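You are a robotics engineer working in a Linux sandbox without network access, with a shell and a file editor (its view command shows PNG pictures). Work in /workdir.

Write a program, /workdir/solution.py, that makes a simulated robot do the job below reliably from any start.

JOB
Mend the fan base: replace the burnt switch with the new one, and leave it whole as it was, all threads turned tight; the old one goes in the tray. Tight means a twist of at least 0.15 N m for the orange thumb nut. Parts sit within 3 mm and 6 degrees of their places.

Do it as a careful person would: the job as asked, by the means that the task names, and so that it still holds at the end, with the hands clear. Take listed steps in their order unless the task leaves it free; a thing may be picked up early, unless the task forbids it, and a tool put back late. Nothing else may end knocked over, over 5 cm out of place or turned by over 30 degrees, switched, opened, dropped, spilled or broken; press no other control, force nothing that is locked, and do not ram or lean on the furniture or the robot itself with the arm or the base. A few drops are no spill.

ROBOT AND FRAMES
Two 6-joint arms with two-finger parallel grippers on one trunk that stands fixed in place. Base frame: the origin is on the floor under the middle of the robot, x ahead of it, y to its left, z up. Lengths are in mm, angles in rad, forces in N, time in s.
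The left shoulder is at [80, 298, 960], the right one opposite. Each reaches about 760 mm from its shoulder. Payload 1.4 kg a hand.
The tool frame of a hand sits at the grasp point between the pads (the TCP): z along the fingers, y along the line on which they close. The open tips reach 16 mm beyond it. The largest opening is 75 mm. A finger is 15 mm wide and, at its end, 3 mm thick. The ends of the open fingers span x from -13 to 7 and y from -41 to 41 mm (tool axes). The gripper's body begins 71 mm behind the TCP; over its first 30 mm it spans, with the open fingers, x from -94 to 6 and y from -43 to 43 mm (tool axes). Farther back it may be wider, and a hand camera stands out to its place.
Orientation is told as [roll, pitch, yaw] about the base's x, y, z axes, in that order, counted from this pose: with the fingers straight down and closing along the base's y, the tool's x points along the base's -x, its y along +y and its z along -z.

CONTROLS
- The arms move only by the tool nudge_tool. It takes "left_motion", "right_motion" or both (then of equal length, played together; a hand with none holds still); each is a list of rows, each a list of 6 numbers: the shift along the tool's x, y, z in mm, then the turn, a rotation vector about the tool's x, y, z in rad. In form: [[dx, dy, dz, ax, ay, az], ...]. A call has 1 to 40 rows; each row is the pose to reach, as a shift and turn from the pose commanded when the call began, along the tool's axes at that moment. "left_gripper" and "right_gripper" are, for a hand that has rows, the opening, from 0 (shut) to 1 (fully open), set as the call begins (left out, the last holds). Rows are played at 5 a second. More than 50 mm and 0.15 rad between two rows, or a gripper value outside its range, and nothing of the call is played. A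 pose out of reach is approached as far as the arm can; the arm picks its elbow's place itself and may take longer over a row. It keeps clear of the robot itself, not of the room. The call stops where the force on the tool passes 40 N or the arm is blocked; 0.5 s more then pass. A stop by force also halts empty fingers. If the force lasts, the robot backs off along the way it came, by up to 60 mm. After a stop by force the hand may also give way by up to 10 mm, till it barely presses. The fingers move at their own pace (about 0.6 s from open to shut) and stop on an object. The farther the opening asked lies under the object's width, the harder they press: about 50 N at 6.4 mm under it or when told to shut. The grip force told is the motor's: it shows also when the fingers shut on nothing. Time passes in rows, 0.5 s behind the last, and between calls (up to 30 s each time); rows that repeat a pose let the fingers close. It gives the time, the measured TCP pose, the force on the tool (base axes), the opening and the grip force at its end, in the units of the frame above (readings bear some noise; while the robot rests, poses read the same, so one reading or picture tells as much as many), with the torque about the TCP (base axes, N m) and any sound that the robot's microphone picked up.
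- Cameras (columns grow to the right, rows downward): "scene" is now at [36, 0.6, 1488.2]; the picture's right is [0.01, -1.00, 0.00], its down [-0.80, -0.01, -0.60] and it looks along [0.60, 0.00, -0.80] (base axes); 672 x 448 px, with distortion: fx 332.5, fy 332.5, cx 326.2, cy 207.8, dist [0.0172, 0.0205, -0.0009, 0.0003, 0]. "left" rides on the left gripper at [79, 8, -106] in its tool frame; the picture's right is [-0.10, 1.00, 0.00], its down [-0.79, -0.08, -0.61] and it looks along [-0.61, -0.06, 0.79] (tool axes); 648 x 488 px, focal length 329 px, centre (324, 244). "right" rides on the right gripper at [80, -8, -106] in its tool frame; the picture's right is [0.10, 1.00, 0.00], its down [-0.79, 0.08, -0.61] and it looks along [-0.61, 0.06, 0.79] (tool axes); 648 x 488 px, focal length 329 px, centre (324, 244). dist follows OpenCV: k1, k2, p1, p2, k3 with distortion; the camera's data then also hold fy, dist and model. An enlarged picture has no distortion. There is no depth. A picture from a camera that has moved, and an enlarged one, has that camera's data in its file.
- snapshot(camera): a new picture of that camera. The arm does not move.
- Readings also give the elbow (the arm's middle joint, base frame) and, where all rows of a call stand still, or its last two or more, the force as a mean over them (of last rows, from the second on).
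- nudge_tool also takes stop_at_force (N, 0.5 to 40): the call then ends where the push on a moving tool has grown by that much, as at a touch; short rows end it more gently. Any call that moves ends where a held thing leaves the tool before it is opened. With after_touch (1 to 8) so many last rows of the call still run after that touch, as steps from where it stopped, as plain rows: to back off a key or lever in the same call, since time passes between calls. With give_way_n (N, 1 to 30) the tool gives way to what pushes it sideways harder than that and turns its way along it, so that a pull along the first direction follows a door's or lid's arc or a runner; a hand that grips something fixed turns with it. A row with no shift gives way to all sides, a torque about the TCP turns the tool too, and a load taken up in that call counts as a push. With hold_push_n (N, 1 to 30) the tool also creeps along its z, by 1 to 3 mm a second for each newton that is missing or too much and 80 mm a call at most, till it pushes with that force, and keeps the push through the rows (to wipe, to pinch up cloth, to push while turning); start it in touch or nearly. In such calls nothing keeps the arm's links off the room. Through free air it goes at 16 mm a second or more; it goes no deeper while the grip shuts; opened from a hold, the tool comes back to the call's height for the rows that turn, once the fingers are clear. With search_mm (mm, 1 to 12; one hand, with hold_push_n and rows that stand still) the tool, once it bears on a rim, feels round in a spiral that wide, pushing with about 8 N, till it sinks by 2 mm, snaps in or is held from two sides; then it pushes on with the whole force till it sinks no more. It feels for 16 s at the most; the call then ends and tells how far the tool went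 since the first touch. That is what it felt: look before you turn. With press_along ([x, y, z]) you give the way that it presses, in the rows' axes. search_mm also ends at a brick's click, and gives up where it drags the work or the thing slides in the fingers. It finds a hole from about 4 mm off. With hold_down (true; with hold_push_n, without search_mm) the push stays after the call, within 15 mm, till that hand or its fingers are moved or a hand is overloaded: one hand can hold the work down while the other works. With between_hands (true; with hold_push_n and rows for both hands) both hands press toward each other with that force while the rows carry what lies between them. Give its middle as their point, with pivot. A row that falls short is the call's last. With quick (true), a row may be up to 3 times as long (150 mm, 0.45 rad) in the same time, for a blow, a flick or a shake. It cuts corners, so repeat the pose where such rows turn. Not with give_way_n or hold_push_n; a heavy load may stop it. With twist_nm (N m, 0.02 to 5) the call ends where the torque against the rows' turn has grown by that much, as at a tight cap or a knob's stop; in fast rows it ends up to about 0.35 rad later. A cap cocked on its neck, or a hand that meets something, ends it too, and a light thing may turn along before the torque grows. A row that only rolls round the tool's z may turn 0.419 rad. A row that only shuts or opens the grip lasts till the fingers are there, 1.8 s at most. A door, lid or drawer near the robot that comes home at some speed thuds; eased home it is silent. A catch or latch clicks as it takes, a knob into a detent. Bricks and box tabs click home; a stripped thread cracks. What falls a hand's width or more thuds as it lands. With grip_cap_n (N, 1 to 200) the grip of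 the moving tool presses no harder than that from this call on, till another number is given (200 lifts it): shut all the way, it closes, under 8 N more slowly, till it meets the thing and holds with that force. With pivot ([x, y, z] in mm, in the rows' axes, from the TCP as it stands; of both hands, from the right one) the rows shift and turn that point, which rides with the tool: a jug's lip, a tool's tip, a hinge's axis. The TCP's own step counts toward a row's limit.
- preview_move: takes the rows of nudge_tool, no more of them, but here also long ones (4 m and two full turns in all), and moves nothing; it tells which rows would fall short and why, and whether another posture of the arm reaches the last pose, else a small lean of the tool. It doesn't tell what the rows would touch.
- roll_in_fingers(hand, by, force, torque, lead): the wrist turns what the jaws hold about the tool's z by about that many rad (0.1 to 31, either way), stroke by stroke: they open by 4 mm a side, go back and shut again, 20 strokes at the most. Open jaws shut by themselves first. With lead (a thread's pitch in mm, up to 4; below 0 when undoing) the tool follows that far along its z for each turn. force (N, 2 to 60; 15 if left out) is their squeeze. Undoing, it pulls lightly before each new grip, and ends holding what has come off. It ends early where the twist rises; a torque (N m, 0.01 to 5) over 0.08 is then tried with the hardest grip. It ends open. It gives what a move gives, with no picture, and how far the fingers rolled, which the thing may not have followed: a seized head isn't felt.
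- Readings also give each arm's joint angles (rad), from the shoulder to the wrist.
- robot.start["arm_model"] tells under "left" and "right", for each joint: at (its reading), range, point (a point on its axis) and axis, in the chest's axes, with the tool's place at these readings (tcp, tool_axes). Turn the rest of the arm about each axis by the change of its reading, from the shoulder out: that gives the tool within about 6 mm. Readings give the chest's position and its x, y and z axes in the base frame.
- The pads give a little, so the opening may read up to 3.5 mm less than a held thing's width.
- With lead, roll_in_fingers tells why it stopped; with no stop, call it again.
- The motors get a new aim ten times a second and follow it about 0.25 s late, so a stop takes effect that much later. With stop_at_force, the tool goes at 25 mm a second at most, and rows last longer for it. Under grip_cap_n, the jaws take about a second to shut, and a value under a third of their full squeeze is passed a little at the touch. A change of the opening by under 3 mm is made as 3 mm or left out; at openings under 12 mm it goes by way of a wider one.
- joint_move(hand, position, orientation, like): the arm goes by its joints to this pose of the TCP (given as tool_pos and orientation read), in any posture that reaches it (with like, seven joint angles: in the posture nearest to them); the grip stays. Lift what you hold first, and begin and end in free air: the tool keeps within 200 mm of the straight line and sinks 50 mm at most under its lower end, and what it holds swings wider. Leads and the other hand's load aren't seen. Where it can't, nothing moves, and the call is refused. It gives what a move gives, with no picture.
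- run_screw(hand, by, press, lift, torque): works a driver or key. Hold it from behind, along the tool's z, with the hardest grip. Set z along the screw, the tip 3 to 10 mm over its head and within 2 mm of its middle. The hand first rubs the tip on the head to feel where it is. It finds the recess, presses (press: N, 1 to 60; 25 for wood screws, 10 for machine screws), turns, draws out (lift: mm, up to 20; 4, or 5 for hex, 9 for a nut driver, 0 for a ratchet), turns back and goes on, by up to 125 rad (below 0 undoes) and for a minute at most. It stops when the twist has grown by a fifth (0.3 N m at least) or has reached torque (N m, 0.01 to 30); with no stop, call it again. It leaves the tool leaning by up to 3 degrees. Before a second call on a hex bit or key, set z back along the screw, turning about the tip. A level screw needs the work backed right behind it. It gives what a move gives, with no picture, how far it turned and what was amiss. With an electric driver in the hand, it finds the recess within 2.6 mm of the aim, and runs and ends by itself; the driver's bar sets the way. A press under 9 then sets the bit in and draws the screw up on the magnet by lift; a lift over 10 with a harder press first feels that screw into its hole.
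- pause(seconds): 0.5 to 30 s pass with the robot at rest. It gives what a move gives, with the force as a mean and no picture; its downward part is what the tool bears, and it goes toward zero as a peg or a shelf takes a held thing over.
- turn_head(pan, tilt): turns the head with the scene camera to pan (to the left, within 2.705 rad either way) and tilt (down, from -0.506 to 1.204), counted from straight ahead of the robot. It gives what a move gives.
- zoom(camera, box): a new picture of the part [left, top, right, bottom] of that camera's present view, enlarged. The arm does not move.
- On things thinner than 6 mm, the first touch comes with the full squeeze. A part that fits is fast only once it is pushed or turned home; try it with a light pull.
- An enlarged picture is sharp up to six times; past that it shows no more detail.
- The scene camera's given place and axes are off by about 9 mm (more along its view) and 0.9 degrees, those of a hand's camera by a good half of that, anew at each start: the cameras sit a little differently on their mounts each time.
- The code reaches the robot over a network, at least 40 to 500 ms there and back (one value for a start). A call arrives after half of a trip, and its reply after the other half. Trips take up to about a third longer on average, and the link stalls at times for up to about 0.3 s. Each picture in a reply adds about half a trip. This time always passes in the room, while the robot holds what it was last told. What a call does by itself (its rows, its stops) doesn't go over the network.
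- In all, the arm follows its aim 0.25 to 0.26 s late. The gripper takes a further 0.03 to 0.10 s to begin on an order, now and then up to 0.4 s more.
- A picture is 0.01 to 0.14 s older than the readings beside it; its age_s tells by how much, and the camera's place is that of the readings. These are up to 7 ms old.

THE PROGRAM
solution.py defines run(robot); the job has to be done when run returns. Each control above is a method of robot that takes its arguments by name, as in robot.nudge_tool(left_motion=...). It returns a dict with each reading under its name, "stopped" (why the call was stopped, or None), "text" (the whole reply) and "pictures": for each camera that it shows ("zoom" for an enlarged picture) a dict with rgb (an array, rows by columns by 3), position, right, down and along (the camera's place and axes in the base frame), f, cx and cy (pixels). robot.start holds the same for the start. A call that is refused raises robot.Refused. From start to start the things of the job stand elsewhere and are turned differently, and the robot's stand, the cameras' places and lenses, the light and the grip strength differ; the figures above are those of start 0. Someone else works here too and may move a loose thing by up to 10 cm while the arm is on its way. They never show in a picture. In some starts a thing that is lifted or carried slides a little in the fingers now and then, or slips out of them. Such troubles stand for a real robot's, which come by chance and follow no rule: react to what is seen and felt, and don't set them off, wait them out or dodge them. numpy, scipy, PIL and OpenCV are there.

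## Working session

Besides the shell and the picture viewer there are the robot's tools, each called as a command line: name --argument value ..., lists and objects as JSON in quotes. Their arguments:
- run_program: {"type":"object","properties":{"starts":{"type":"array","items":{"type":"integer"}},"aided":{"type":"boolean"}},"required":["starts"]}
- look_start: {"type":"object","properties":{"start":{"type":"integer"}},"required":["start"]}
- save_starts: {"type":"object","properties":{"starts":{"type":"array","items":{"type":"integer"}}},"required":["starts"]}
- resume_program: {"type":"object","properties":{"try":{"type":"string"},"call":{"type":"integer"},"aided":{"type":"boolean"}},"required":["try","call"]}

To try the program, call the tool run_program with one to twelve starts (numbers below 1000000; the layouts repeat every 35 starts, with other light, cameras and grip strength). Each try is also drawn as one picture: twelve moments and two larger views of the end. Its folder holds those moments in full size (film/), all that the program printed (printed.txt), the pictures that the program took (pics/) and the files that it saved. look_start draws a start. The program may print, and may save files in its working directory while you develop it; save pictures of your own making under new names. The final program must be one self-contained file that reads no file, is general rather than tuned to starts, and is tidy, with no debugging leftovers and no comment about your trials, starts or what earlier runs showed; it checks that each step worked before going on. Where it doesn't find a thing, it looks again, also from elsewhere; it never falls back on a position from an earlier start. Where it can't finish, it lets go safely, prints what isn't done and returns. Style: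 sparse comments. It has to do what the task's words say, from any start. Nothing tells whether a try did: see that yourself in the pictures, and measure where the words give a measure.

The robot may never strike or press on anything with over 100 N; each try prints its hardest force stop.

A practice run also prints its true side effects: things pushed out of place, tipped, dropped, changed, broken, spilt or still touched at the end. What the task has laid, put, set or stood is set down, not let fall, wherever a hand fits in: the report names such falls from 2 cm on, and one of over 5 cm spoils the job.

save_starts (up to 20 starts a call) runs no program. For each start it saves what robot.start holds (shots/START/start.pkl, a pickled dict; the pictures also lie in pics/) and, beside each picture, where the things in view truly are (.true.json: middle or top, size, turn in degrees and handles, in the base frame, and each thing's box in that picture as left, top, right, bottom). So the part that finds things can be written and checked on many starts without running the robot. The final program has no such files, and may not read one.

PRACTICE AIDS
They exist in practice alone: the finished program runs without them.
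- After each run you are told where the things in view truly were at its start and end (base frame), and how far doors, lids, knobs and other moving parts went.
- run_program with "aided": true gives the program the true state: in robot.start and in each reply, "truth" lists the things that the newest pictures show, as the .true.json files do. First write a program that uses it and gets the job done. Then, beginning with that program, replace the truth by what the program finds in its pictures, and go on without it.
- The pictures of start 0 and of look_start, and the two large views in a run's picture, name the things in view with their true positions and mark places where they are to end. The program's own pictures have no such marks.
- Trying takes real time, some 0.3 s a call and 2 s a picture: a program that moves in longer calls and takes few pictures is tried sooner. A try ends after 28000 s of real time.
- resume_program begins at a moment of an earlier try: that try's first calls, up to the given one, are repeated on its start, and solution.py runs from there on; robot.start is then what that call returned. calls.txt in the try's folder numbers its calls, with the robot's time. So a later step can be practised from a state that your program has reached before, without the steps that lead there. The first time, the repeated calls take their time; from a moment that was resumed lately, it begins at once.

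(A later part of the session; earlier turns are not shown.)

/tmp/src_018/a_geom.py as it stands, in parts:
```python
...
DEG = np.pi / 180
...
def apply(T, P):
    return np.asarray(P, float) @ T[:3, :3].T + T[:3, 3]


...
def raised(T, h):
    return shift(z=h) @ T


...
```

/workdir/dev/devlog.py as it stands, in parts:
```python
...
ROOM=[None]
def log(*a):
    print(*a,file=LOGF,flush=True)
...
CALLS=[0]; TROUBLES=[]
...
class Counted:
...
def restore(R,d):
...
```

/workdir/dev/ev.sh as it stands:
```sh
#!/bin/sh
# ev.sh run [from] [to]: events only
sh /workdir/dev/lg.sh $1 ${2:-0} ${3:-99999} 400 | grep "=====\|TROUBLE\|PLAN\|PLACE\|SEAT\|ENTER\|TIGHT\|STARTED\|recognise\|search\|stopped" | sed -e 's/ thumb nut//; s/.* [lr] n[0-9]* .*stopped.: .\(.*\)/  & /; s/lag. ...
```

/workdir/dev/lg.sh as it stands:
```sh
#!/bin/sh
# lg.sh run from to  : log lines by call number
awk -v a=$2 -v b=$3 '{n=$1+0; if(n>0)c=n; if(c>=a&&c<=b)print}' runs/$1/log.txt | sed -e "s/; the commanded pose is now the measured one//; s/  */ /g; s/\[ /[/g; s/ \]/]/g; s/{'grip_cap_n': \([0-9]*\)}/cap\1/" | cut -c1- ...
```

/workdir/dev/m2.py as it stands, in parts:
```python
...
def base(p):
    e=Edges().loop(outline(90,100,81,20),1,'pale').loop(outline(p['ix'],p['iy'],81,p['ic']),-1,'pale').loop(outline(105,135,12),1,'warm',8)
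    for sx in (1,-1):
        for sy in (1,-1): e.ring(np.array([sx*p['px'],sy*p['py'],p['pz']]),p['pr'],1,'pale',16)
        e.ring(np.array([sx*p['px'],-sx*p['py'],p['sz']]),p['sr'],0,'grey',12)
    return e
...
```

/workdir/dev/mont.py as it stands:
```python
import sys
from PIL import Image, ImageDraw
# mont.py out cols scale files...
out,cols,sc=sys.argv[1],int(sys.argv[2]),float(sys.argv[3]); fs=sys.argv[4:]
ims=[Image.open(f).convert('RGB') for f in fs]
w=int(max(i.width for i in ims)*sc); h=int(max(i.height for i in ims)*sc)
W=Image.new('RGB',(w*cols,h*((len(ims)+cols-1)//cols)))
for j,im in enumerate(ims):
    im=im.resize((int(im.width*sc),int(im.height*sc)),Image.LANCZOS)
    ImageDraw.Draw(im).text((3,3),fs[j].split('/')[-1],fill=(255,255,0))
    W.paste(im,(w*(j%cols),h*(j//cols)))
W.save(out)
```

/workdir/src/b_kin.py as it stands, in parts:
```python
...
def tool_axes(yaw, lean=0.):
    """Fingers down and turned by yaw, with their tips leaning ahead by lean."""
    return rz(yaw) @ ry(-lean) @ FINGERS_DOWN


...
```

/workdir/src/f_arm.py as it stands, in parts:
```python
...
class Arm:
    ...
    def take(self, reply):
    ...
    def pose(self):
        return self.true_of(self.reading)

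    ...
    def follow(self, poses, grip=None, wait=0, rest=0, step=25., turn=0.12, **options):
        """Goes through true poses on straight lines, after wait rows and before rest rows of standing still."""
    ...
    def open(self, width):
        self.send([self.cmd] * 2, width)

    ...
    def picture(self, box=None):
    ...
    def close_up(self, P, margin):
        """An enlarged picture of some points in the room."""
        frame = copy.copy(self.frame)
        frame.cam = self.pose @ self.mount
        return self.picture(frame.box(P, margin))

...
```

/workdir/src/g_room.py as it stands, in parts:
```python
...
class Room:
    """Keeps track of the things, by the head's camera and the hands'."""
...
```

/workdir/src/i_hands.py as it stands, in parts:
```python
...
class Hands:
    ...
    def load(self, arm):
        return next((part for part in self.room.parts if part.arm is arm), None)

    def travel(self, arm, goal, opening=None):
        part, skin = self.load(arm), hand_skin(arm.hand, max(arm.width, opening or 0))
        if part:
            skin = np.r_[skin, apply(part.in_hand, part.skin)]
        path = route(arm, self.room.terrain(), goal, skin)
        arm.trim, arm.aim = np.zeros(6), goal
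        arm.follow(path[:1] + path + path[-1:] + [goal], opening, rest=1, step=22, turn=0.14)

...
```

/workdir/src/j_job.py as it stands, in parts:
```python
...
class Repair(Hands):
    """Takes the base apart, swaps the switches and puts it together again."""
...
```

```bash
cd /workdir && sh dev/lg.sh 023_start4 500 521 250 | grep -v "likeness" | head -40; python - <<'E'
import pickle,sys
sys.path.insert(0,'dev')
import numpy as np
d=pickle.load(open('runs/023_start4/state8.pkl','rb'))
np.set_printoptions(precision=2,suppress=True)
print(d['things'][0]); print(d['calls'])
for a in d['arms']: print(a['hand'],a['error'])
E
ls runs/023_start4; head -c 1500 runs/023_start4/printed.txt
```

```text
 500 847 l n1 [-33.9 279.1 69.5] lag [-4.3 -1.5 -1.5] [-0.2 0.4 -0.3] F [-2.6 -1. 0.4] M [-0.01 0.04 0.01] w 58.8 
 501 848 l n1 [-31.8 279.6 67.4] lag [-3.7 -1.6 -1.6] [-0.1 0.4 -0.4] F [-1.9 -0.2 0.7] M [-0.03 0. -0.03] w 58.8 
 502 848 l n1 [-30.9 280.6 65.2] lag [-2.8 -0.9 -1.2] [-0.1 0.3 -0.3] F [-0.9 -1. 0.8] M [-0.02 0. -0.03] w 58.8 
 503 sight fan base 0.0 0 change [0. 0. 0.] [0. -0. -0.]
 504 sight cover 0.84 164 change [-0.1 0.4 0.4] [-0.1 -0.26 0.11]
 505 850 l n2 [-30. 280.7 65.3] lag [-2.1 -0.6 -1.1] [-0.1 0. -0.3] F [-0.1 0. 1.9] M [0.01 0.03 -0.01] w 58.8 
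 506 851 l n1 [-32.8 280. 58.4] lag [-3.8 -0.6 -0.9] [-0.3 0.3 -0.2] F [0.1 -0.5 1.2] M [-0.04 0.01 -0.01] w 58.8 
 507 852 l n1 [-31.2 279.5 51.2] lag [-3.1 -1. -0.5] [-0.3 0.3 -0.2] F [-0.6 0.5 1.8] M [-0.03 0. -0.03] w 58.8 
 508 852 l n1 [-31.2 280. 43.5] lag [-2.8 -0.6 -0.5] [-0.2 0.2 -0.1] F [0.1 -0.6 0.7] M [-0.03 0.05 0.03] w 58.8 
 509 853 l n1 [-31.6 279.1 36.5] lag [-2.9 -1.3 -0.3] [-0.3 0.2 -0.3] F [-1.4 0. 0.7] M [0. 0.03 -0.06] w 58.8 
 510 854 l n1 [-31.3 279.7 28.9] lag [-2.6 -1.2 -0.4] [-0.2 0.2 -0.2] F [0.5 0.4 0.6] M [0. -0.01 -0.01] w 58.8 
 511 856 l n2 g0 [-30.1 280.9 27.4] lag [-1.4 -0.1 -1.9] [-0.2 0.2 -0.2] F [-0.8 -0.2 1.] M [-0.03 0.02 -0.02] w 36.8 cap40 
 512 857 l n1 [-30. 280.4 29.] lag [-1.3 -0.6 -5.3] [-0.2 0.2 -0.2] F [0.6 0.6 -3.4] M [0. -0.01 -0.01] w 36.8 
 513 858 l n1 [-29.7 280.8 32.4] lag [-1. -0.2 -5.] [-0.2 0.2 -0.2] F [0.5 0.1 -1.8] M [-0.04 0.01 0.01] w 36.8 
 514 859 l n1 [-30. 280.9 34.9] lag [-1.3 -0.1 -5.5] [-0.2 0.3 -0.2] F [0.9 0.5 -2.9] M [0. -0.01 -0.02] w 36.8 
 515 861 l n7 [-30.3 280.2 78.7] lag [-1.6 -0.7 -5.6] [-0.3 0.3 -0.2] F [-0.6 0.1 -3.1] M [-0.02 -0.01 -0.01] w 36.8 
 516 measure cover 0.72 113 change [-2. 0.3 -0.5] [0.3 -0.3 -0.1]
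 516 PLACE cover [0. 0. 80.] tilt 0.0 yaw 0.0 True
 517 868 l n30 [-3.6 -1.8 155.9] lag [-3.4 -1.6 -2.1] [-0.5 0.6 0.6] F [-0.1 0.8 -0.8] M [-0.03 0.03 0.04] w 36.8 
 518 sight fan base 0.0 0 change [-0. -0. 0.] [-0. 0. 0.]
 519 measure cover 0.72 113 change [-0.3 -0. 0.] [-0. 0. -0.]
 520 above cover 0.59 121 [-4.9 -2.5 133.8] tilt 0.8 yaw 0.2 was [-2.5 -3. 132.6] tilt 0.7 yaw 0.5
 521 870 l n3 [10.2 -0.8 127.9] lag [8. -0.6 0.6] [0.4 -2.4 -0.5] F [1.8 0.6 0.9] M [0.06 -0.01 -0.04] w 36.8 
[[  1.    -0.01   0.   383.95]
 [  0.01   1.     0.   147.47]
 [  0.     0.     1.   728.69]
 [  0.     0.     0.     1.  ]]
495
left [ -0.02   0.01  -0.     0.    -0.03   0.01   0.02  -2.99 -11.  ]
right [ -0.    -0.    -0.01   0.04  -0.01  -0.    10.24  -5.62 -12.44]
calls.txt
film
film.png
log.txt
ov
pics
printed.txt
solution.py
state1.pkl
state2.pkl
state3.pkl
state4.pkl
state5.pkl
state6.pkl
state7.pkl
state8.pkl
failed 8 1012 Trouble(Trouble('no hand can take the cover to its place')) [251, 796, 912, 955, 998, 1010, 1011]
```

```bash
cd /workdir && cat > solution.py <<'E'
import numpy as np
def run(robot):
    print(robot.start['text'][:1500])
    r=robot.preview_move(left_motion=[[0,0,10,0,0,0],[0,0,20,0,0,0],[0,0,30,0,0,0],[0,0,50,0,0,0]])
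    print(r['text'])
    r=robot.nudge_tool(left_motion=[[0,0,10,0,0,0],[0,0,20,0,0,0],[0,0,30,0,0,0]])
    print(r['text'][:1500])
    print([k for k in r])
E
```

```text
(no output)
```

resume_program --try "023_start4" --call 520 --aided true

```text
start 4: the program ran to its end; ended at 870 s after 2 calls; force stops 0; side effects: fb plate is still touched; picture: runs/024_start4/film.png
truly, at the start (base frame, mm): black base cover middle [380.0, 150.0, 838.0], turned -90.0 degrees; new switch middle [375.0, -29.0, 748.0], turned 51.0 degrees; orange thumb nut middle [324.0, 218.0, 828.0], turned -90.0 degrees; orange thumb nut middle [436.0, 82.0, 828.0], turned -90.0 degrees; scrap top [470.0, -150.0, 744.0], turned -90.0 degrees; tray middle [470.0, -150.0, 754.0], turned -90.0 degrees; switch block middle [270.0, -90.0, 745.0], turned -90.0 degrees; leaflet middle [617.0, 256.0, 873.0], turned -81.0 degrees
truly, at the end (base frame, mm): black base cover middle [391.0, 153.0, 869.0], turned -90.0 degrees; new switch middle [380.0, 140.0, 784.0], turned -90.0 degrees; orange thumb nut middle [381.0, 572.0, 748.0], turned -52.0 degrees; orange thumb nut middle [478.0, 476.0, 748.0], turned 44.0 degrees; burnt switch middle [471.0, -153.0, 755.0], turned -46.0 degrees; scrap top [470.0, -150.0, 744.0], turned -90.0 degrees; leaflet middle [617.0, 256.0, 873.0], turned -81.0 degrees; switch block middle [270.0, -90.0, 745.0], turned -90.0 degrees; bulb housing middle [360.0, -698.0, 781.0], turned -65.0 degrees; tray middle [470.0, -150.0, 754.0], turned -90.0 degrees; bulb housing middle [360.0, -780.0, 781.0], turned -105.0 degrees; housing board middle [360.0, -780.0, 751.0], turned -90.0 degrees
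3.96 times; it has an f, cx and cy of its own
every row is in reach
t: 869.7
left_tool_pos: [391.1, 151.4, 875.3]
left_orientation: [0.068, 0.059, -1.594]
left_wrist_force: [3.4, 0.6, 8.9]
left_ft_torque: [-0.07, -0.07, 0.04]
left_width: 36.8
left_finger_force: 32.9
left_joint angles: [0.565, 0.461, 0.0, 1.689, 0.963, 1.656, -1.03]
left_elbow: [176.1, 226.1, 1196.0]
right_tool_pos: [257.8, -502.6, 1032.0]
right_orientation: [0.003, -0.197, -0.803]
right_wrist_force: [0.2, 0.1, 0.6]
right_ft_torque: [-0.01, -0.02, -0.02]
right_width: 48.1
right_finger_force: 0.1
right_joint angles: [-0.799, 0.047, 0.0, 1.553, 1.344, 1.567, 0.003]
right_elbow: [83.2, -323.3, 1224.1]
left joints allow a turn about the tool's z of: [0.873, -3.142]
chest position: [-0.1, -0.1, 960.1]
chest axes: [[1.0, 0.0, 0.0001], [0.0, 1.0, 0.0001], [-0.0001, -0.0001, 1.0]]
head pan, tilt: [0.368, 0.986]
['stopped', 'text', 't', 'left_tool_pos', 'left_orientation', 'left_wrist_force', 'left_ft_torque', 'left_width', 'left_finger_force', 'left_joint angles', 'left_elbow', 'right_tool_pos', 'right_orientation', 'right_wrist_force', 'right_ft_torque', 'right_width', 'right_finger_force', 'right_joint angles', 'right_elbow', "left joints allow a turn about the tool's z of", 'chest position', 'chest axes', 'head pan, tilt', 'truth', 'pictures']
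```

```bash
cd /workdir && sh dev/ev.sh 023_start4 380 500; ls runs/023_start4/ov | awk -F_ '$1>=480 && $1<=552' | tr '\n' ' '; cd runs/023_start4/ov; python ../../../dev/mont.py /tmp/m.png 3 0.75 049[0-9]_sight.jpg 0520_above.jpg 0533_sight.jpg 0535_above.jpg 0550_above.jpg
```

```text
 399 PLACE new switch [0. -4. 39.] tilt 0.0 yaw -90.0 True
 427 ENTER new switch [-0.6 -3.1 38.9] tilt 0.5 yaw -89.8 -0.07483968134999941
 436 SEAT new switch [0. -3.3 37.5] tilt 1.1 yaw -89.7
===== 7 put the battery back
 436 PLAN battery from [112.5 424.1 3.] tilt 0.0 yaw -135.2 left width 24 46 roll 0 lean 0 cost 0.09 
 458 PLACE battery [0. 0. 63.] tilt 0.0 yaw 0.0 True
 489 ENTER battery [-0.6 1.5 61.1] tilt 0.4 yaw 0.2 -1.902073008529328
 495 SEAT battery [0.3 -0.2 62.] tilt 0.4 yaw 0.1
===== 8 put the cover back
 495 PLAN cover from [-32.5 280.3 4.] tilt 0.0 yaw 179.3 left width 37 59 roll 0 lean 0 cost 0.01 
0480_measure.jpg 0494_sight.jpg 0495_sight.jpg 0498_sight.jpg 0504_sight.jpg 0516_measure.jpg 0519_measure.jpg 0520_above.jpg 0533_sight.jpg 0534_measure.jpg 0535_above.jpg 0548_sight.jpg 0549_measure.jpg 0550_above.jpg 
```

View /tmp/m.png

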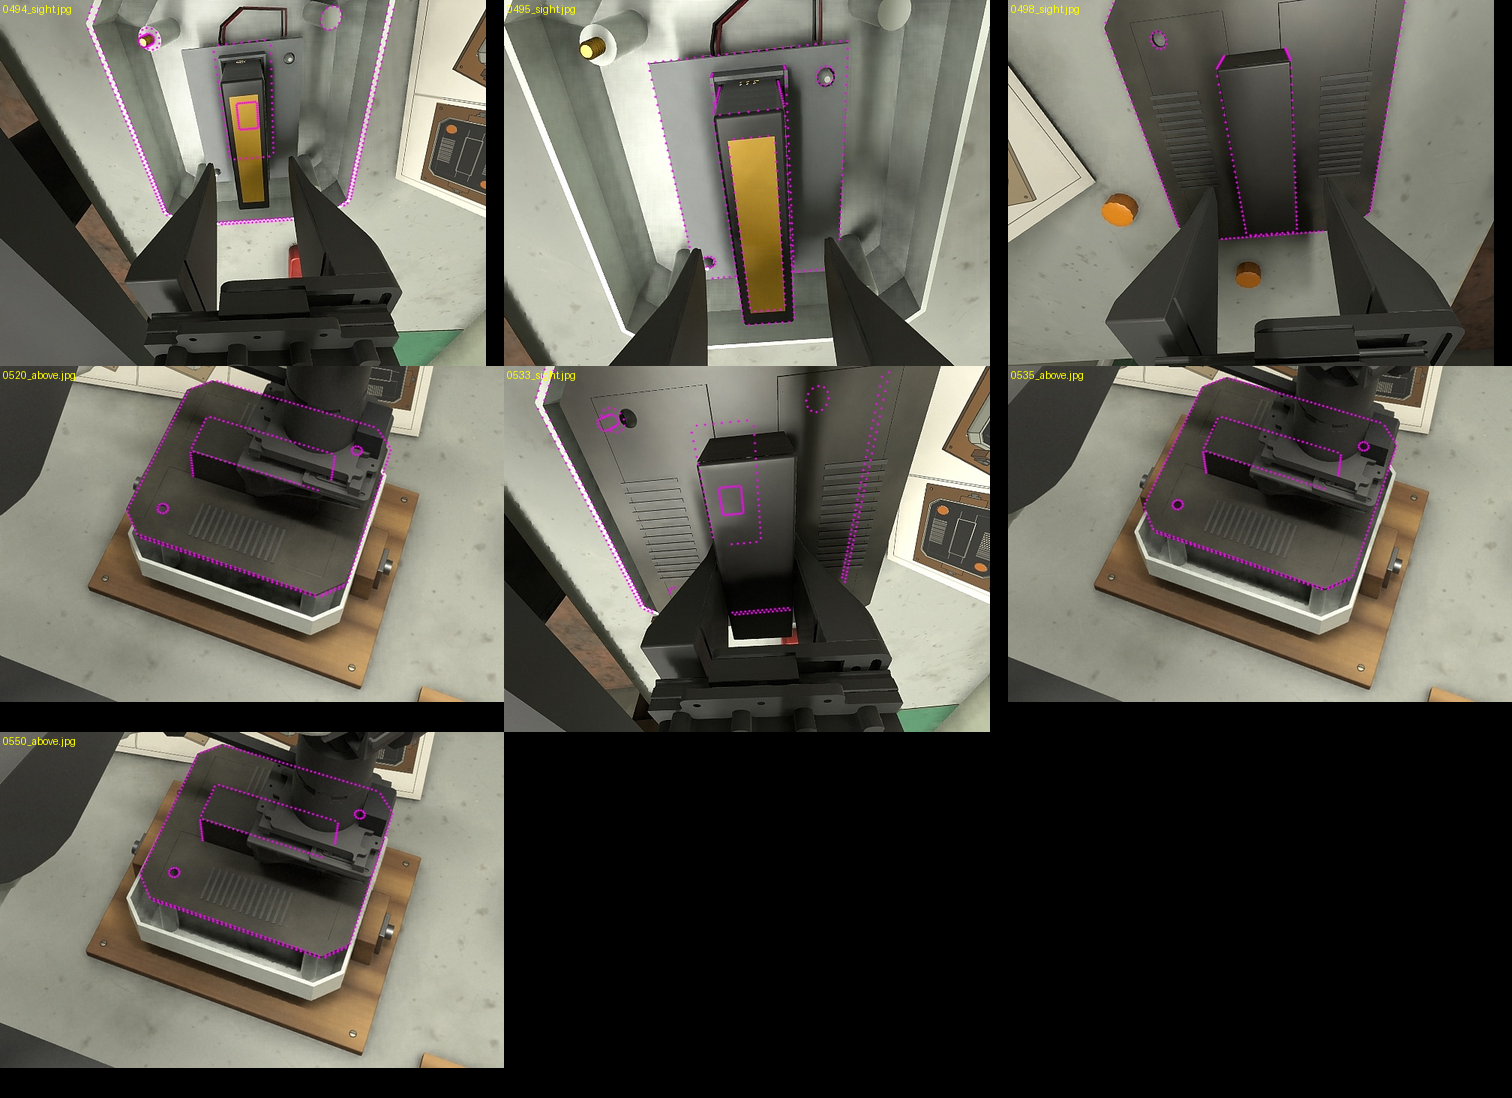

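```bash
cd /workdir && ls runs/024_start4/film runs/024_start4/pics; python -c "
from PIL import Image
im=Image.open('runs/024_start4/film.png'); print(im.size)"
```

```text
runs/024_start4/film:
00_0s.png
01_29s.png
02_75s.png
03_100s.png
04_131s.png
05_206s.png
06_266s.png
07_380s.png
08_476s.png
09_586s.png
10_812s.png
11_870s.png

runs/024_start4/pics:
570_zoom.json
570_zoom.png
(1280, 1000)
```

View /workdir/runs/024_start4/film.png

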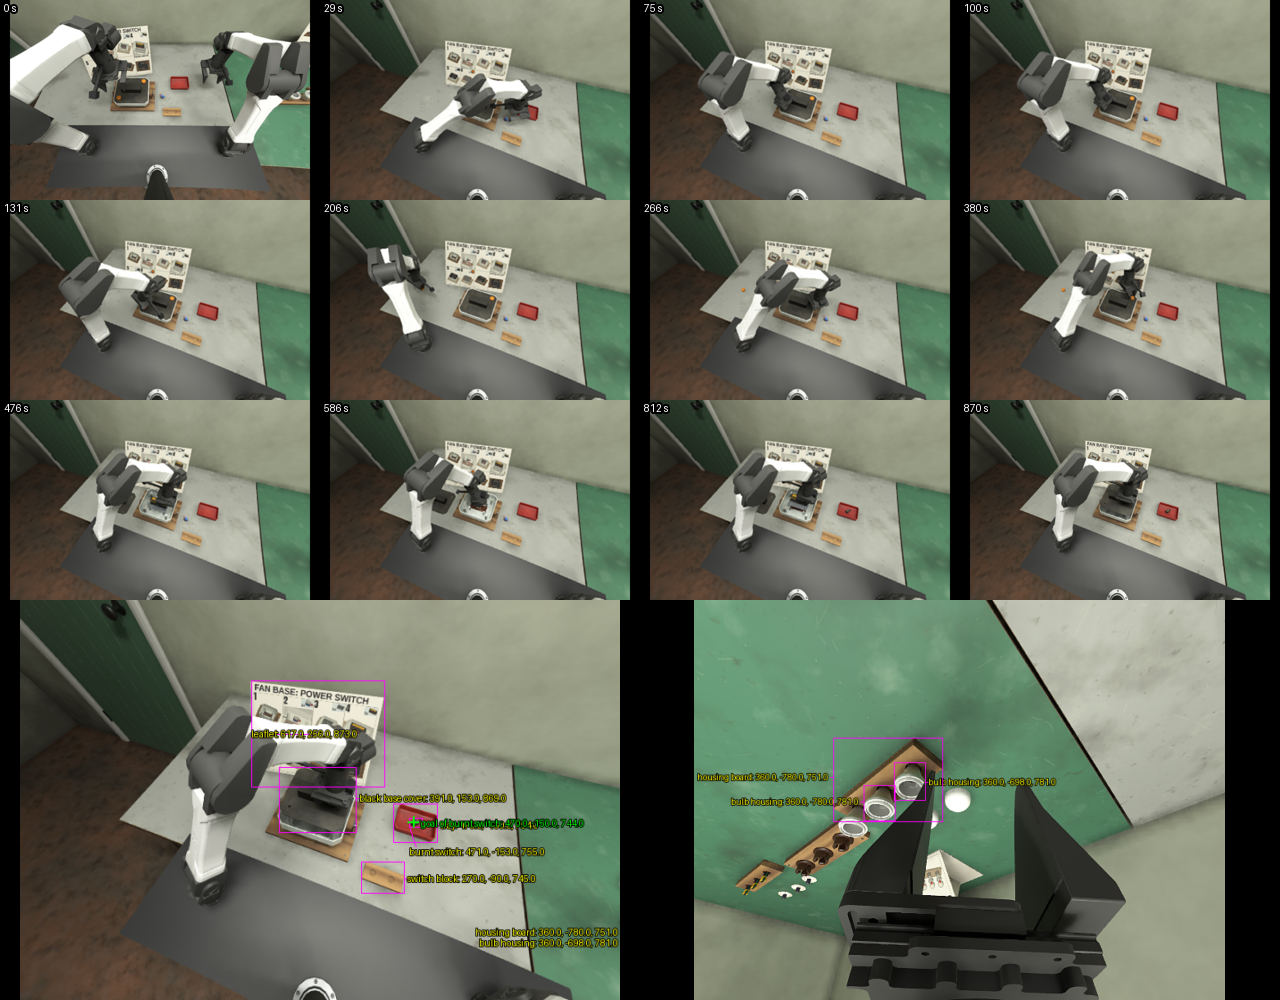

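```bash
cd /workdir && cat > dev/mkx.sh <<'E'
#!/bin/sh
# mkx.sh experiment.py [state.pkl] : src + devlog + experiment (defines go(robot,R,J))
cd /workdir
cat src/*.py dev/devlog.py > solution.py
echo "RESUME='$2'" >> solution.py
cat $1 >> solution.py
cat >> solution.py <<'F'
def run(robot):
    robot=Counted(robot)
    R=ROOM[0]=Room(robot); J=Repair(R)
    if RESUME:
        restore(R,pickle.load(open(RESUME,'rb')))
    try: go(robot,R,J)
    except Exception as e:
        log(traceback.format_exc()); print('failed',CALLS[0],repr(e))
F
E
cat > /tmp/x.py <<'E'
def go(robot,R,J):
    r=robot.pause(seconds=0.5)
    for A in R.arms: A.take(r); A.cmd=A.reading
    L,A=R.arms
    B=R.base.pose
    for lean,p in ((20,(0,-260,260)),(50,(0,-200,150)),(50,(0,-200,128))):
        T=B@pose(tool_axes(np.pi/2,lean*DEG),p)
        if lean==20: J.travel(A,T,75)
        else: A.follow([T],rest=2)
    A.picture(); A.close_up(apply(B,[[0,0,95]]),60)
    L.follow([raised(L.pose,30)],rest=2,step=8)
    A.close_up(apply(B,[[0,0,105]]),60)
E
sh dev/mkx.sh /tmp/x.py /workdir/runs/023_start4/state8.pkl
```

```text
(no output)
```

resume_program --try "023_start4" --call 524 --aided true

```text
start 4: the program ran to its end; ended at 886 s after 8 calls; force stops 0; side effects: fb plate is still touched; picture: runs/025_start4/film.png
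truly, at the start (base frame, mm): black base cover middle [380.0, 150.0, 838.0], turned -90.0 degrees; new switch middle [375.0, -29.0, 748.0], turned 51.0 degrees; orange thumb nut middle [324.0, 218.0, 828.0], turned -90.0 degrees; orange thumb nut middle [436.0, 82.0, 828.0], turned -90.0 degrees; scrap top [470.0, -150.0, 744.0], turned -90.0 degrees; tray middle [470.0, -150.0, 754.0], turned -90.0 degrees; switch block middle [270.0, -90.0, 745.0], turned -90.0 degrees; leaflet middle [617.0, 256.0, 873.0], turned -81.0 degrees
truly, at the end (base frame, mm): battery carrier middle [379.0, 150.0, 807.0], turned -90.0 degrees; slim battery middle [389.0, 149.0, 826.0], turned -90.0 degrees; black base cover middle [376.0, 153.0, 882.0], turned -89.0 degrees; switch block middle [270.0, -90.0, 745.0], turned -90.0 degrees; tray middle [470.0, -150.0, 754.0], turned -90.0 degrees; leaflet middle [617.0, 256.0, 873.0], turned -81.0 degrees
```

```bash
cd /workdir/runs/025_start4/pics && python ../../../dev/mont.py /tmp/m.png 3 0.8 *.png; ls
```

```text
580_right.json
580_right.png
581_zoom.json
581_zoom.png
583_zoom.json
583_zoom.png
```

View /tmp/m.png

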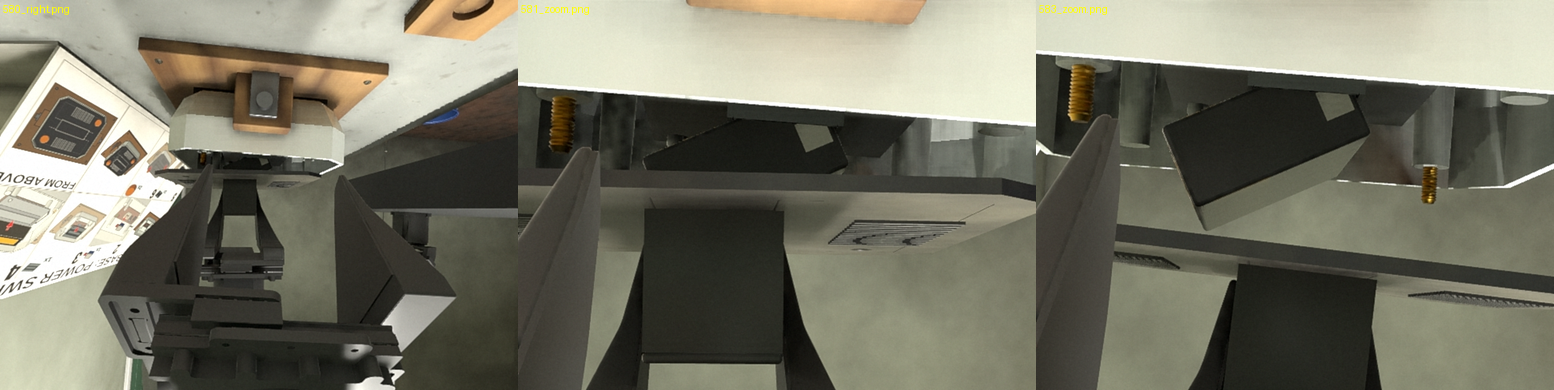

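```bash
cd /workdir && sh dev/lg.sh 023_start7 50 70 200 | grep -v likeness | cut -c1-170; echo; sh dev/ev.sh 023_start10 270 420; sh dev/lg.sh 023_start10 280 316 200 | grep -v likeness | cut -c1-200
```

```text
 50 183 l n25 g40 [-54.1 71.8 105.4] lag [0.7 -1.4 1.3] [-0.3 -0.3 1.] F [-2.1 0.4 -0.5] M [-0.02 0.03 0.02] w 39.5 
 51 190 l n24 g0 [-59.5 61.9 105.1] lag [-0.5 -3. 1.3] [-0.8 0.4 -1.7] F [-0.7 0.1 1.6] M [0.06 0.2 -0.04] w 25.2 cap25 
 52 196 l n25 g40 [-53. 72.4 105.7] lag [1.8 -1.2 1.3] [-0.4 -0.5 0.8] F [-0.5 -0.1 0.9] M [-0.01 -0.02 0.04] w 39.3 
 53 202 l n24 g0 [-59.6 62. 104.6] lag [0. -2.9 0.4] [-0.8 0.5 -2.4] F [-0.7 -1. -0.8] M [0.24 0.28 -0.07] w 25.0 cap25 
 54 203 l n1 [-59.7 62.1 105.4] lag [-0.1 -2.9 -3.8] [-1. 0.2 -0.6] F [-0.5 -0.8 -9.6] M [0.17 0.16 -0.07] w 24.8 
 55 204 l n1 [-59.6 62.1 104.8] lag [0. -2.8 0.5] [-0.9 0.1 -0.4] F [0.3 -1.1 -0.1] M [0.19 0.26 -0.04] w 24.8 
 56 210 l n25 g40 [-54.4 73. 105.9] lag [1.1 -0.6 1.1] [-0.2 -0.4 0.8] F [-1.9 -0.3 0.4] M [-0.05 0. 0.03] w 39.9 
 57 216 l n24 g0 [-59.1 62.1 105.5] lag [0.3 -2.4 0.7] [-0.7 0.1 -2.1] F [-2.5 0.4 2.] M [0.01 -0.05 -0.03] w 24.8 cap25 
 58 217 l n1 [-59.4 62.4 108.3] lag [0.1 -2.2 -1.5] [-0.7 0.2 -0.4] F [-0.4 0.9 -1.6] M [0.01 0.02 -0.01] w 24.8 
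 59 218 l n1 [-59.8 62.9 109.9] lag [-0.3 -1.7 -2.9] [-0.6 0.3 -0.3] F [-0.1 -0.3 -0.7] M [-0.03 -0.01 0.] w 24.8 
 60 218 l n1 [-59.7 63.1 112.9] lag [-0.2 -1.5 -2.9] [-0.6 0.3 -0.3] F [0.4 -0.4 -1.3] M [-0.04 -0.01 -0.01] w 24.8 
 61 220 l n3 [-59.5 63.3 126.5] lag [-0.1 -1.2 -2.5] [-0.6 0.3 -0.3] F [0.7 -0.3 -1.7] M [0.01 -0.02 -0.01] w 24.8 
 62 measure near thumb nut 0.47 27 change [-3.4 0. -2.] [0. 0.5 -0.]
 62 TROUBLE there is no place for the near thumb nut
 63 227 l n2 g0 [-59.3 63. 127.1] lag [0.1 -1.5 -1.9] [-0.6 0.3 -0.2] F [0.5 -0.1 -1.1] M [-0.02 -0.02 0.] w 24.8 cap25 
 64 228 l n1 [-58.7 62.7 131.4] lag [0.7 -1.9 -2.6] [-0.5 0.3 -0.3] F [-0.4 -0.7 -1.3] M [-0.05 0. -0.01] w 24.8 
 65 229 l n1 [-59.1 62.7 134.6] lag [0.4 -1.9 -2.4] [-0.5 0.3 -0.3] F [0.3 0.8 -1.7] M [-0.02 0. -0.01] w 24.8 
 66 230 l n4 [-59.5 63.7 151.] lag [0.7 0.2 -2.4] [-0.1 -0.2 0.1] F [1. 0.2 -1.5] M [-0.03 -0.03 0.] w 24.8 
 66 TROUBLE there is no place for the near thumb nut
 67 236 l n2 g0 [-59.5 63.6 151.6] lag [0.7 0.1 -1.8] [-0.2 -0.3 0.1] F [0.4 -0.5 -0.9] M [0.02 -0.01 0.01] w 24.8 cap25 
 68 237 l n1 [-59. 63.6 157.6] lag [1.3 0.1 -0.8] [-0.2 -0.4 0.1] F [-1.7 0.6 0.4] M [-0.04 -0.02 0.02] w 24.8 
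 69 239 l n4 [-59.7 64.7 174.] lag [0.5 0.3 -2.4] [0.1 0.2 0.2] F [0.5 0.3 -1.9] M [-0.01 -0.05 0.03] w 24.8 
 69 TROUBLE there is no place for the near thumb nut
 70 245 l n2 g0 [-59.5 64.6 174.6] lag [0.7 0.2 -1.8] [0.1 0.2 0.2] F [0.7 -0.3 -0.9] M [-0.02 -0.01 0.02] w 24.8 cap25 
 70 TROUBLE there is no place for the near thumb nut

===== 4 take out the battery
 283 PLAN battery from [0. 0. 63.] tilt 0.0 yaw 0.0 left width 24 46 roll 0 lean 10 cost 2.83 
 285 TROUBLE the base is not to be seen
 286 PLAN battery from [0. 0. 63.] tilt 0.0 yaw 0.0 left width 24 46 roll 0 lean 10 cost 2.83 
 288 TROUBLE the base is not to be seen
 292 PLAN battery from [0. 0. 63.] tilt 0.0 yaw 0.0 left width 24 46 roll 0 lean 10 cost 2.83 
   313 627 l n1 [-2.5 2.6 126.4] ST 'stopped in row 1 (left hand): the force on the tool passed its limit at 41 N (the readin
 313 TROUBLE the left arm: stopped in row 1 (left hand): the force on the tool passed its limit at 41 N (the readings are fro
 320 PLAN battery from [0. 0. 63.] tilt 0.0 yaw 0.0 left width 24 46 roll 0 lean -10 cost 3.0 
 347 PLACE battery [-107.6 500.1 3.] tilt 0.0 yaw -135.5 True
===== 5 put the burnt switch in the tray
 372 PLAN burnt switch from [0. -4. 39.] tilt 0.0 yaw -90.0 left width 16.0 30.0 roll 0 lean 35 cost 1.84 
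 397 PLACE burnt switch [1.2 -234.5 11.1] tilt 0.0 yaw -44.5 True
   404 730 l n1 [6.2 -239. 38.8] ST 'stopped in row 1 (left hand): the arm was blocked', 'stops so far': '2, the hardest at 4
 404 TROUBLE the left arm: stopped in row 1 (left hand): the arm was blocked
   407 732 l n5 [2.9 -236.6 35.8] ST 'stopped in row 2 (left hand): the force on the tool passed its limit at 40 N (the readi
 407 PLACE burnt switch [-55.5 -170.8 7.1] tilt 0.0 yaw -15.5 False
 280 590 l n2 g59 [3.2 342.6 28.3] lag [-1.3 -2. 0.1] [-0.2 0.1 0.2] F [0.3 -0.1 -0.3] M [0.05 0.04 -0.02] w 58.8 
 281 592 l n7 [4.9 344. 73.2] lag [0.8 -2.8 -2.8] [-0.7 0. 0.2] F [0.4 -0.3 -1.9] M [-0.02 -0.02 -0.02] w 58.8 
 282 sight fan base 0.0 0 change [0. 0. 0.] [-0. -0. -0.]
 283 sight cover 0.85 164 change [-1.1 -0.6 -1.6] [-0.58 -0.07 -0.28]
CHECKPOINT 4 call 283
===== 4 take out the battery
 283 PLAN battery from [0. 0. 63.] tilt 0.0 yaw 0.0 left width 24 46 roll 0 lean 10 cost 2.83 
 284 598 l n26 g46 [30. -14.2 164.1] lag [29.5 -13.8 9.6] [-2.8 -7.2 -0.4] F [-4. 1.5 -2.9] M [-0.13 -0.4 -0.02] w 46.5 
 285 sight fan base 0.35 85 change [-9.4 1.7 -0.2] [0.45 1.24 1.12]
 285 TROUBLE the base is not to be seen
 286 600 l n2 g56 [28.1 -12.9 159.7] lag [27.6 -12.5 4.9] [-2.2 -6.6 -0.3] F [2. -1. -0.6] M [0.02 0.04 -0.01] w 56.5 {'left hand out of reach, approached as far as the arm can': "row 1 (row 1: the ar
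 286 PLAN battery from [0. 0. 63.] tilt 0.0 yaw 0.0 left width 24 46 roll 0 lean 10 cost 2.83 
 287 602 l n7 g46 [-22.1 9.8 156.9] lag [-22. 10.6 0.5] [-0.4 -1.6 -0.3] F [-0.5 0.7 -0.3] M [-0.01 -0.08 -0.01] w 45.5 
 288 sight fan base 0.32 92 change [8.5 1.2 -2.] [-0.01 -0.8 -0.54]
 288 TROUBLE the base is not to be seen
 289 604 l n2 g56 [-27.5 12.5 151.8] lag [-27.3 13.4 -5.1] [0.2 -0.3 -0.1] F [1.9 -0.8 0.7] M [0.07 -0.03 0.02] w 55.5 
 290 605 l n1 [-24.4 10.6 157.4] lag [-24.3 11.5 -4.2] [-0.2 -1.1 -0.1] F [-1.9 1.3 -0.9] M [0.01 -0.05 0.01] w 55.5 
 291 605 l n1 [-25.1 11. 159.7] lag [-24.9 11.9 -4.9] [-0.2 -1. -0.1] F [-1.8 0. -0.5] M [0. -0.04 0.01] w 55.5 
 292 607 l n5 [-53.6 23.5 173.1] lag [-28.4 12.7 -6.6] [0.2 0.3 -0.2] F [3.6 -1.3 1.3] M [0.01 0.06 -0.04] w 55.5 
 292 PLAN battery from [0. 0. 63.] tilt 0.0 yaw 0.0 left width 24 46 roll 0 lean 10 cost 2.83 
 293 611 l n14 g46 [-26.4 11. 154.7] lag [-26.3 11.9 -1.9] [-0.2 -1.1 -0.2] F [-4. 1.7 -1.6] M [0.02 -0.08 -0.04] w 46.0 
 294 sight fan base 0.87 250 change [-0.4 0.4 1.1] [0.61 -0.17 -0.17]
 295 612 l n2 [-28.4 12.7 143.2] lag [-28.3 13.5 -0.7] [0.3 -0.4 -0.2] F [-0.8 -0.3 0.2] M [0.06 0.04 0.03] w 46.0 
 296 613 l n1 [-12.4 1.8 138.8] lag [-24.5 11.5 -1.7] [-0.3 -1.6 -0.4] F [-3.8 2.3 -1.3] M [0.03 -0.03 0.01] w 46.0 
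 297 614 l n1 [-11. -0.2 138.3] lag [-23.1 11.1 -1.2] [-0.4 -1.7 -0.5] F [-2.7 1.7 -1.4] M [0.03 -0.01 -0.03] w 46.0 
 298 615 l n1 [-13.4 1.3 135.4] lag [-25.5 12.9 -1.4] [0.1 -0.7 -0.4] F [-1.1 0.3 1.7] M [0.04 0. 0.01] w 46.0 
 299 615 l n1 [-13.5 -0.2 134.6] lag [-25.6 12.4 -2.] [0. -0.7 -0.4] F [-3.7 2.6 -0.3] M [0.04 -0.02 -0.01] w 46.0 
 300 616 l n1 [-13.5 -0.2 134.5] lag [-25.6 12.3 -2.] [0. -0.8 -0.4] F [-4.1 2.3 -0.3] M [0.01 -0.06 -0.01] w 46.0 
 301 617 l n2 [-13.2 -0.6 142.8] lag [-25.3 11.9 -2.7] [-0.1 -1. -0.3] F [-4.5 1.8 -0.7] M [0. -0.03 0.03] w 46.0 
 302 618 l n1 [-14.5 0.4 141.] lag [-26.6 12.9 -1.6] [0.1 -0.6 -0.3] F [-0.2 -0.2 1.4] M [0.04 0. 0.] w 46.0 
 303 619 l n1 [-15.3 0.8 138.7] lag [-27.4 13.4 -1.1] [0.2 -0.4 -0.3] F [0.2 -0.4 0.4] M [0.04 0.01 -0.01] w 46.0 
 304 620 l n1 [-15.6 0.2 135.] lag [-27.7 12.7 -1.5] [0.2 -0.3 -0.3] F [0.2 0.2 1.3] M [0.05 0.02 -0.01] w 46.0 
 305 620 l n1 [-15.2 -0.1 134.9] lag [-27.3 12.4 -1.6] [0.2 -0.4 -0.3] F [0.2 0. 1.1] M [0.04 -0.02 0.01] w 46.0 
 306 621 l n1 [-15.2 0.2 134.7] lag [-27.3 12.7 -1.8] [0.2 -0.3 -0.4] F [-0.3 0.6 0.7] M [0. -0.03 -0.01] w 46.0 
 307 sight fan base 0.89 229 change [-0.5 1.3 -0.5] [0.13 0.11 0.08]
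 308 622 l n2 [-14.1 -0.4 135.1] lag [-26.2 12.1 -1.3] [0.1 -0.6 -0.3] F [-4.1 2.7 -1.6] M [0.04 -0.02 -0.01] w 46.0 
 309 623 l n1 [-15.2 0.3 131.] lag [-27.3 12.8 2.2] [0.2 -0.4 -0.3] F [1.5 -0.1 10.5] M [0.04 -0.18 -0.03] w 46.0 
 310 624 l n1 [-15.3 1.7 128.5] lag [-27.4 14.2 9.8] [0.5 -1. -0.2] F [-1.2 -0.3 19.6] M [0.1 -0.32 0.01] w 46.0 
 311 625 l n1 [-5.5 2.1 122.5] lag [-17.6 14.6 18.4] [0.6 -3.9 0.1] F [-2.7 0.4 27.5] M [0.12 -0.47 0.01] w 46.0 
 312 626 l n1 [-5. 3.6 115.7] lag [-17.1 16.1 23.4] [1.7 -4.8 0.4] F [-9.5 -0.2 36.8] M [0.26 -0.76 0.07] w 45.8 
 313 627 l n1 [-2.5 2.6 126.4] lag [-14.6 15.2 42.2] [1.8 -6.3 0.9] F [-2.3 -1.9 17.2] M [0.04 -0.25 -0.01] w 46.0 {'stopped': 'stopped in row 1 (left hand): the force on the tool passed its limit at 
 313 TROUBLE the left arm: stopped in row 1 (left hand): the force on the tool passed its limit at 41 N (the readings are from after the stop)
 314 628 l n2 g56 [-3.7 3. 125.8] lag [-1.1 0.4 -0.8] [0.2 0.3 -0.1] F [-3.5 -0.3 15.] M [0.03 -0.29 0.03] w 55.8 {'stops so far': '1, the hardest at 41 N'}
 315 629 l n1 [-3.8 2.9 126.9] lag [-1.2 0.3 -4.7] [0.2 0.4 -0.1] F [-5.4 1. 8.] M [0.03 -0.18 -0.02] w 55.8 {'stops so far': '1, the hardest at 41 N'}
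 316 630 l n1 [-3.6 2.6 127.9] lag [-1.1 -0.1 -6.7] [0.3 0.4 -0.1] F [-1.5 -0.6 6.7] M [0.02 -0.15 0.04] w 55.8 {'stops so far': '1, the hardest at 41 N'}
```

```bash
cd /workdir && grep -h "out of reach" runs/023_start*/log.txt | sed -e 's/.*{\(.*\)/\1/' | cut -c1-420 | sort | uniq -c | sort -rn | head -20; sh dev/lg.sh 023_start10 397 412 260 | grep -v likeness
```

```text
      1 <run_path>.Trouble: the right arm: out of reach
      1 'stopped': 'stopped in row 4 (left hand): the force on the tool passed its limit at 40 N (the readings are from after the stop); the commanded pose is now the measured one', 'left hand out of reach, approached as far as the arm can': "row 4 (row 4: the arm can't take that pose from this posture; short by 8.0 mm and 0.017 rad)", 'stops so far': '4, the hardest at 41 N', 'stopped in row 4 (left hand)': 'the force on th
      1 'right hand out of reach, approached as far as the arm can': "row 19 (row 19: the arm would meet the robot's body; short by 23.0 mm and 0.0 rad)"}
      1 'right hand out of reach, approached as far as the arm can': "row 13 (row 13: the arm would meet the robot's body; short by 12.0 mm and 0.0 rad)"}
      1 'right hand out of reach, approached as far as the arm can': "row 10 (row 10: the arm would meet the robot's body; short by 21.0 mm and 0.0 rad)"}
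      1 'right hand out of reach, approached as far as the arm can': "row 10 (row 10: the arm would meet the robot's body; short by 14.0 mm and 0.0 rad)"}
      1 'left hand out of reach, approached as far as the arm can': 'row 1 (row 1: joint 4 at its end (1 is at the shoulder); short by 7.0 mm and 0.017 rad)'}
      1 'left hand out of reach, approached as far as the arm can': 'row 1 (row 1: joint 4 at its end (1 is at the shoulder); short by 6.0 mm and 0.0 rad)'}
      1 'left hand out of reach, approached as far as the arm can': "row 25 (row 25: the arm would meet the robot's body; short by 20.0 mm and 0.0 rad)"}
      1 'left hand out of reach, approached as far as the arm can': "row 1 (row 1: the arm can't take that pose from this posture; short by 0.0 mm and 0.122 rad)"}
      1  316 TROUBLE the right arm: out of reach
      1  296 TROUBLE the left arm: out of reach
      1  288 TROUBLE the right arm: out of reach
      1  282 TROUBLE the right arm: out of reach
      1  277 TROUBLE the right arm: out of reach
 397 measure burnt switch 0.61 46 change [-0.9 -0.1 0.6] [-0.1 -0.3 -0.1]
 397 PLACE burnt switch [1.2 -234.5 11.1] tilt 0.0 yaw -44.5 True
 398 725 l n21 [-6.5 -230.1 65.9] lag [-2.8 -0.7 -10.8] [0. 0.5 -0.7] F [-4.3 3.7 -0.7] M [-0.07 -0.03 -0.06] w 15.2 {'stops so far': '1, the hardest at 41 N'}
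 399 sight fan base 0.0 0 change [0. -0. 0.] [0. 0. -0.]
 400 measure burnt switch 0.68 51 change [-0.1 -0. 0.2] [-0.1 -0.1 -0.1]
 401 sight tray 0.69 59 change [-7.5 4.6 -1.9] [0.03 0.16 -0.59]
 402 727 l n3 [-2.2 -232.2 35.9] lag [-3.7 1.3 -13.1] [0.1 1. -0.8] F [-4.3 3.2 -0.7] M [-0.02 -0.07 -0.04] w 15.2 {'stops so far': '1, the hardest at 41 N'}
 403 728 l n1 [-1.1 -232.4 32.9] lag [-5.4 2. -13.] [0.5 1.4 -1.] F [-1.8 1.8 1.3] M [0.04 0.01 -0.01] w 15.2 {'stops so far': '1, the hardest at 41 N'}
 404 730 l n1 [6.2 -239. 38.8] lag [-0.2 -3.6 -12.3] [-1. -0.2 -0.8] F [-11.5 10.7 -2.7] M [0.04 0.02 0.] w 15.2 {'stopped': 'stopped in row 1 (left hand): the arm was blocked', 'stops so far': '2, the hardest at 41 N', 'stopped in row 1 (left hand)': 'the arm
 404 TROUBLE the left arm: stopped in row 1 (left hand): the arm was blocked
 405 731 l n2 g0 [6.1 -238.9 38.9] lag [-0.1 0.1 0.1] [0. 0. 0.] F [-14.1 14. -2.9] M [0.03 0.03 0.01] w 15.2 cap40 {'stops so far': '2, the hardest at 41 N'}
 406 732 l n1 [8.3 -241.1 47.9] lag [1.9 -2. 4.5] [-0.7 -0.7 0.] F [-24.1 23.6 -1.8] M [-0.02 -0.02 -0.01] w 15.2 {'stops so far': '2, the hardest at 41 N'}
 407 732 l n5 [2.9 -236.6 35.8] lag [-5.2 4.4 -32.8] [1.3 1.4 0.] F [2.2 -2. -0.7] M [0.05 0.04 0.] w 15.2 {'stopped': 'stopped in row 2 (left hand): the force on the tool passed its limit at 40 N (the readings are from after the stop)', 'stops so far': '3, th
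 407 PLACE burnt switch [-55.5 -170.8 7.1] tilt 0.0 yaw -15.5 False
 408 741 l n17 [-60.6 -169.8 53.3] lag [1.8 -1. 0.8] [-0.2 -0.2 -0.5] F [2.3 -2.4 -1.4] M [0. 0.06 -0.02] w 15.2 {'stops so far': '3, the hardest at 41 N'}
 409 sight fan base 0.79 145 change [-2.3 0.1 -2.7] [-0.05 0.37 -0.35]
 410 measure burnt switch 0.66 48 change [-0.4 -0. -0.6] [-0.2 0.1 0.1]
 411 742 l n2 [-59.9 -170.9 49.8] lag [2.4 -2.1 6.2] [-0.5 -0.4 -0.5] F [-1.1 1.2 1.1] M [-0.01 0.05 -0.04] w 15.2 {'stops so far': '3, the hardest at 41 N'}
 412 743 l n1 [-62. -168.5 45.] lag [2.1 -1.2 4.4] [-0.4 -0.4 -0.5] F [1. -1.6 -0.5] M [0. 0. -0.02] w 15.2 {'stops so far': '3, the hardest at 41 N'}
```

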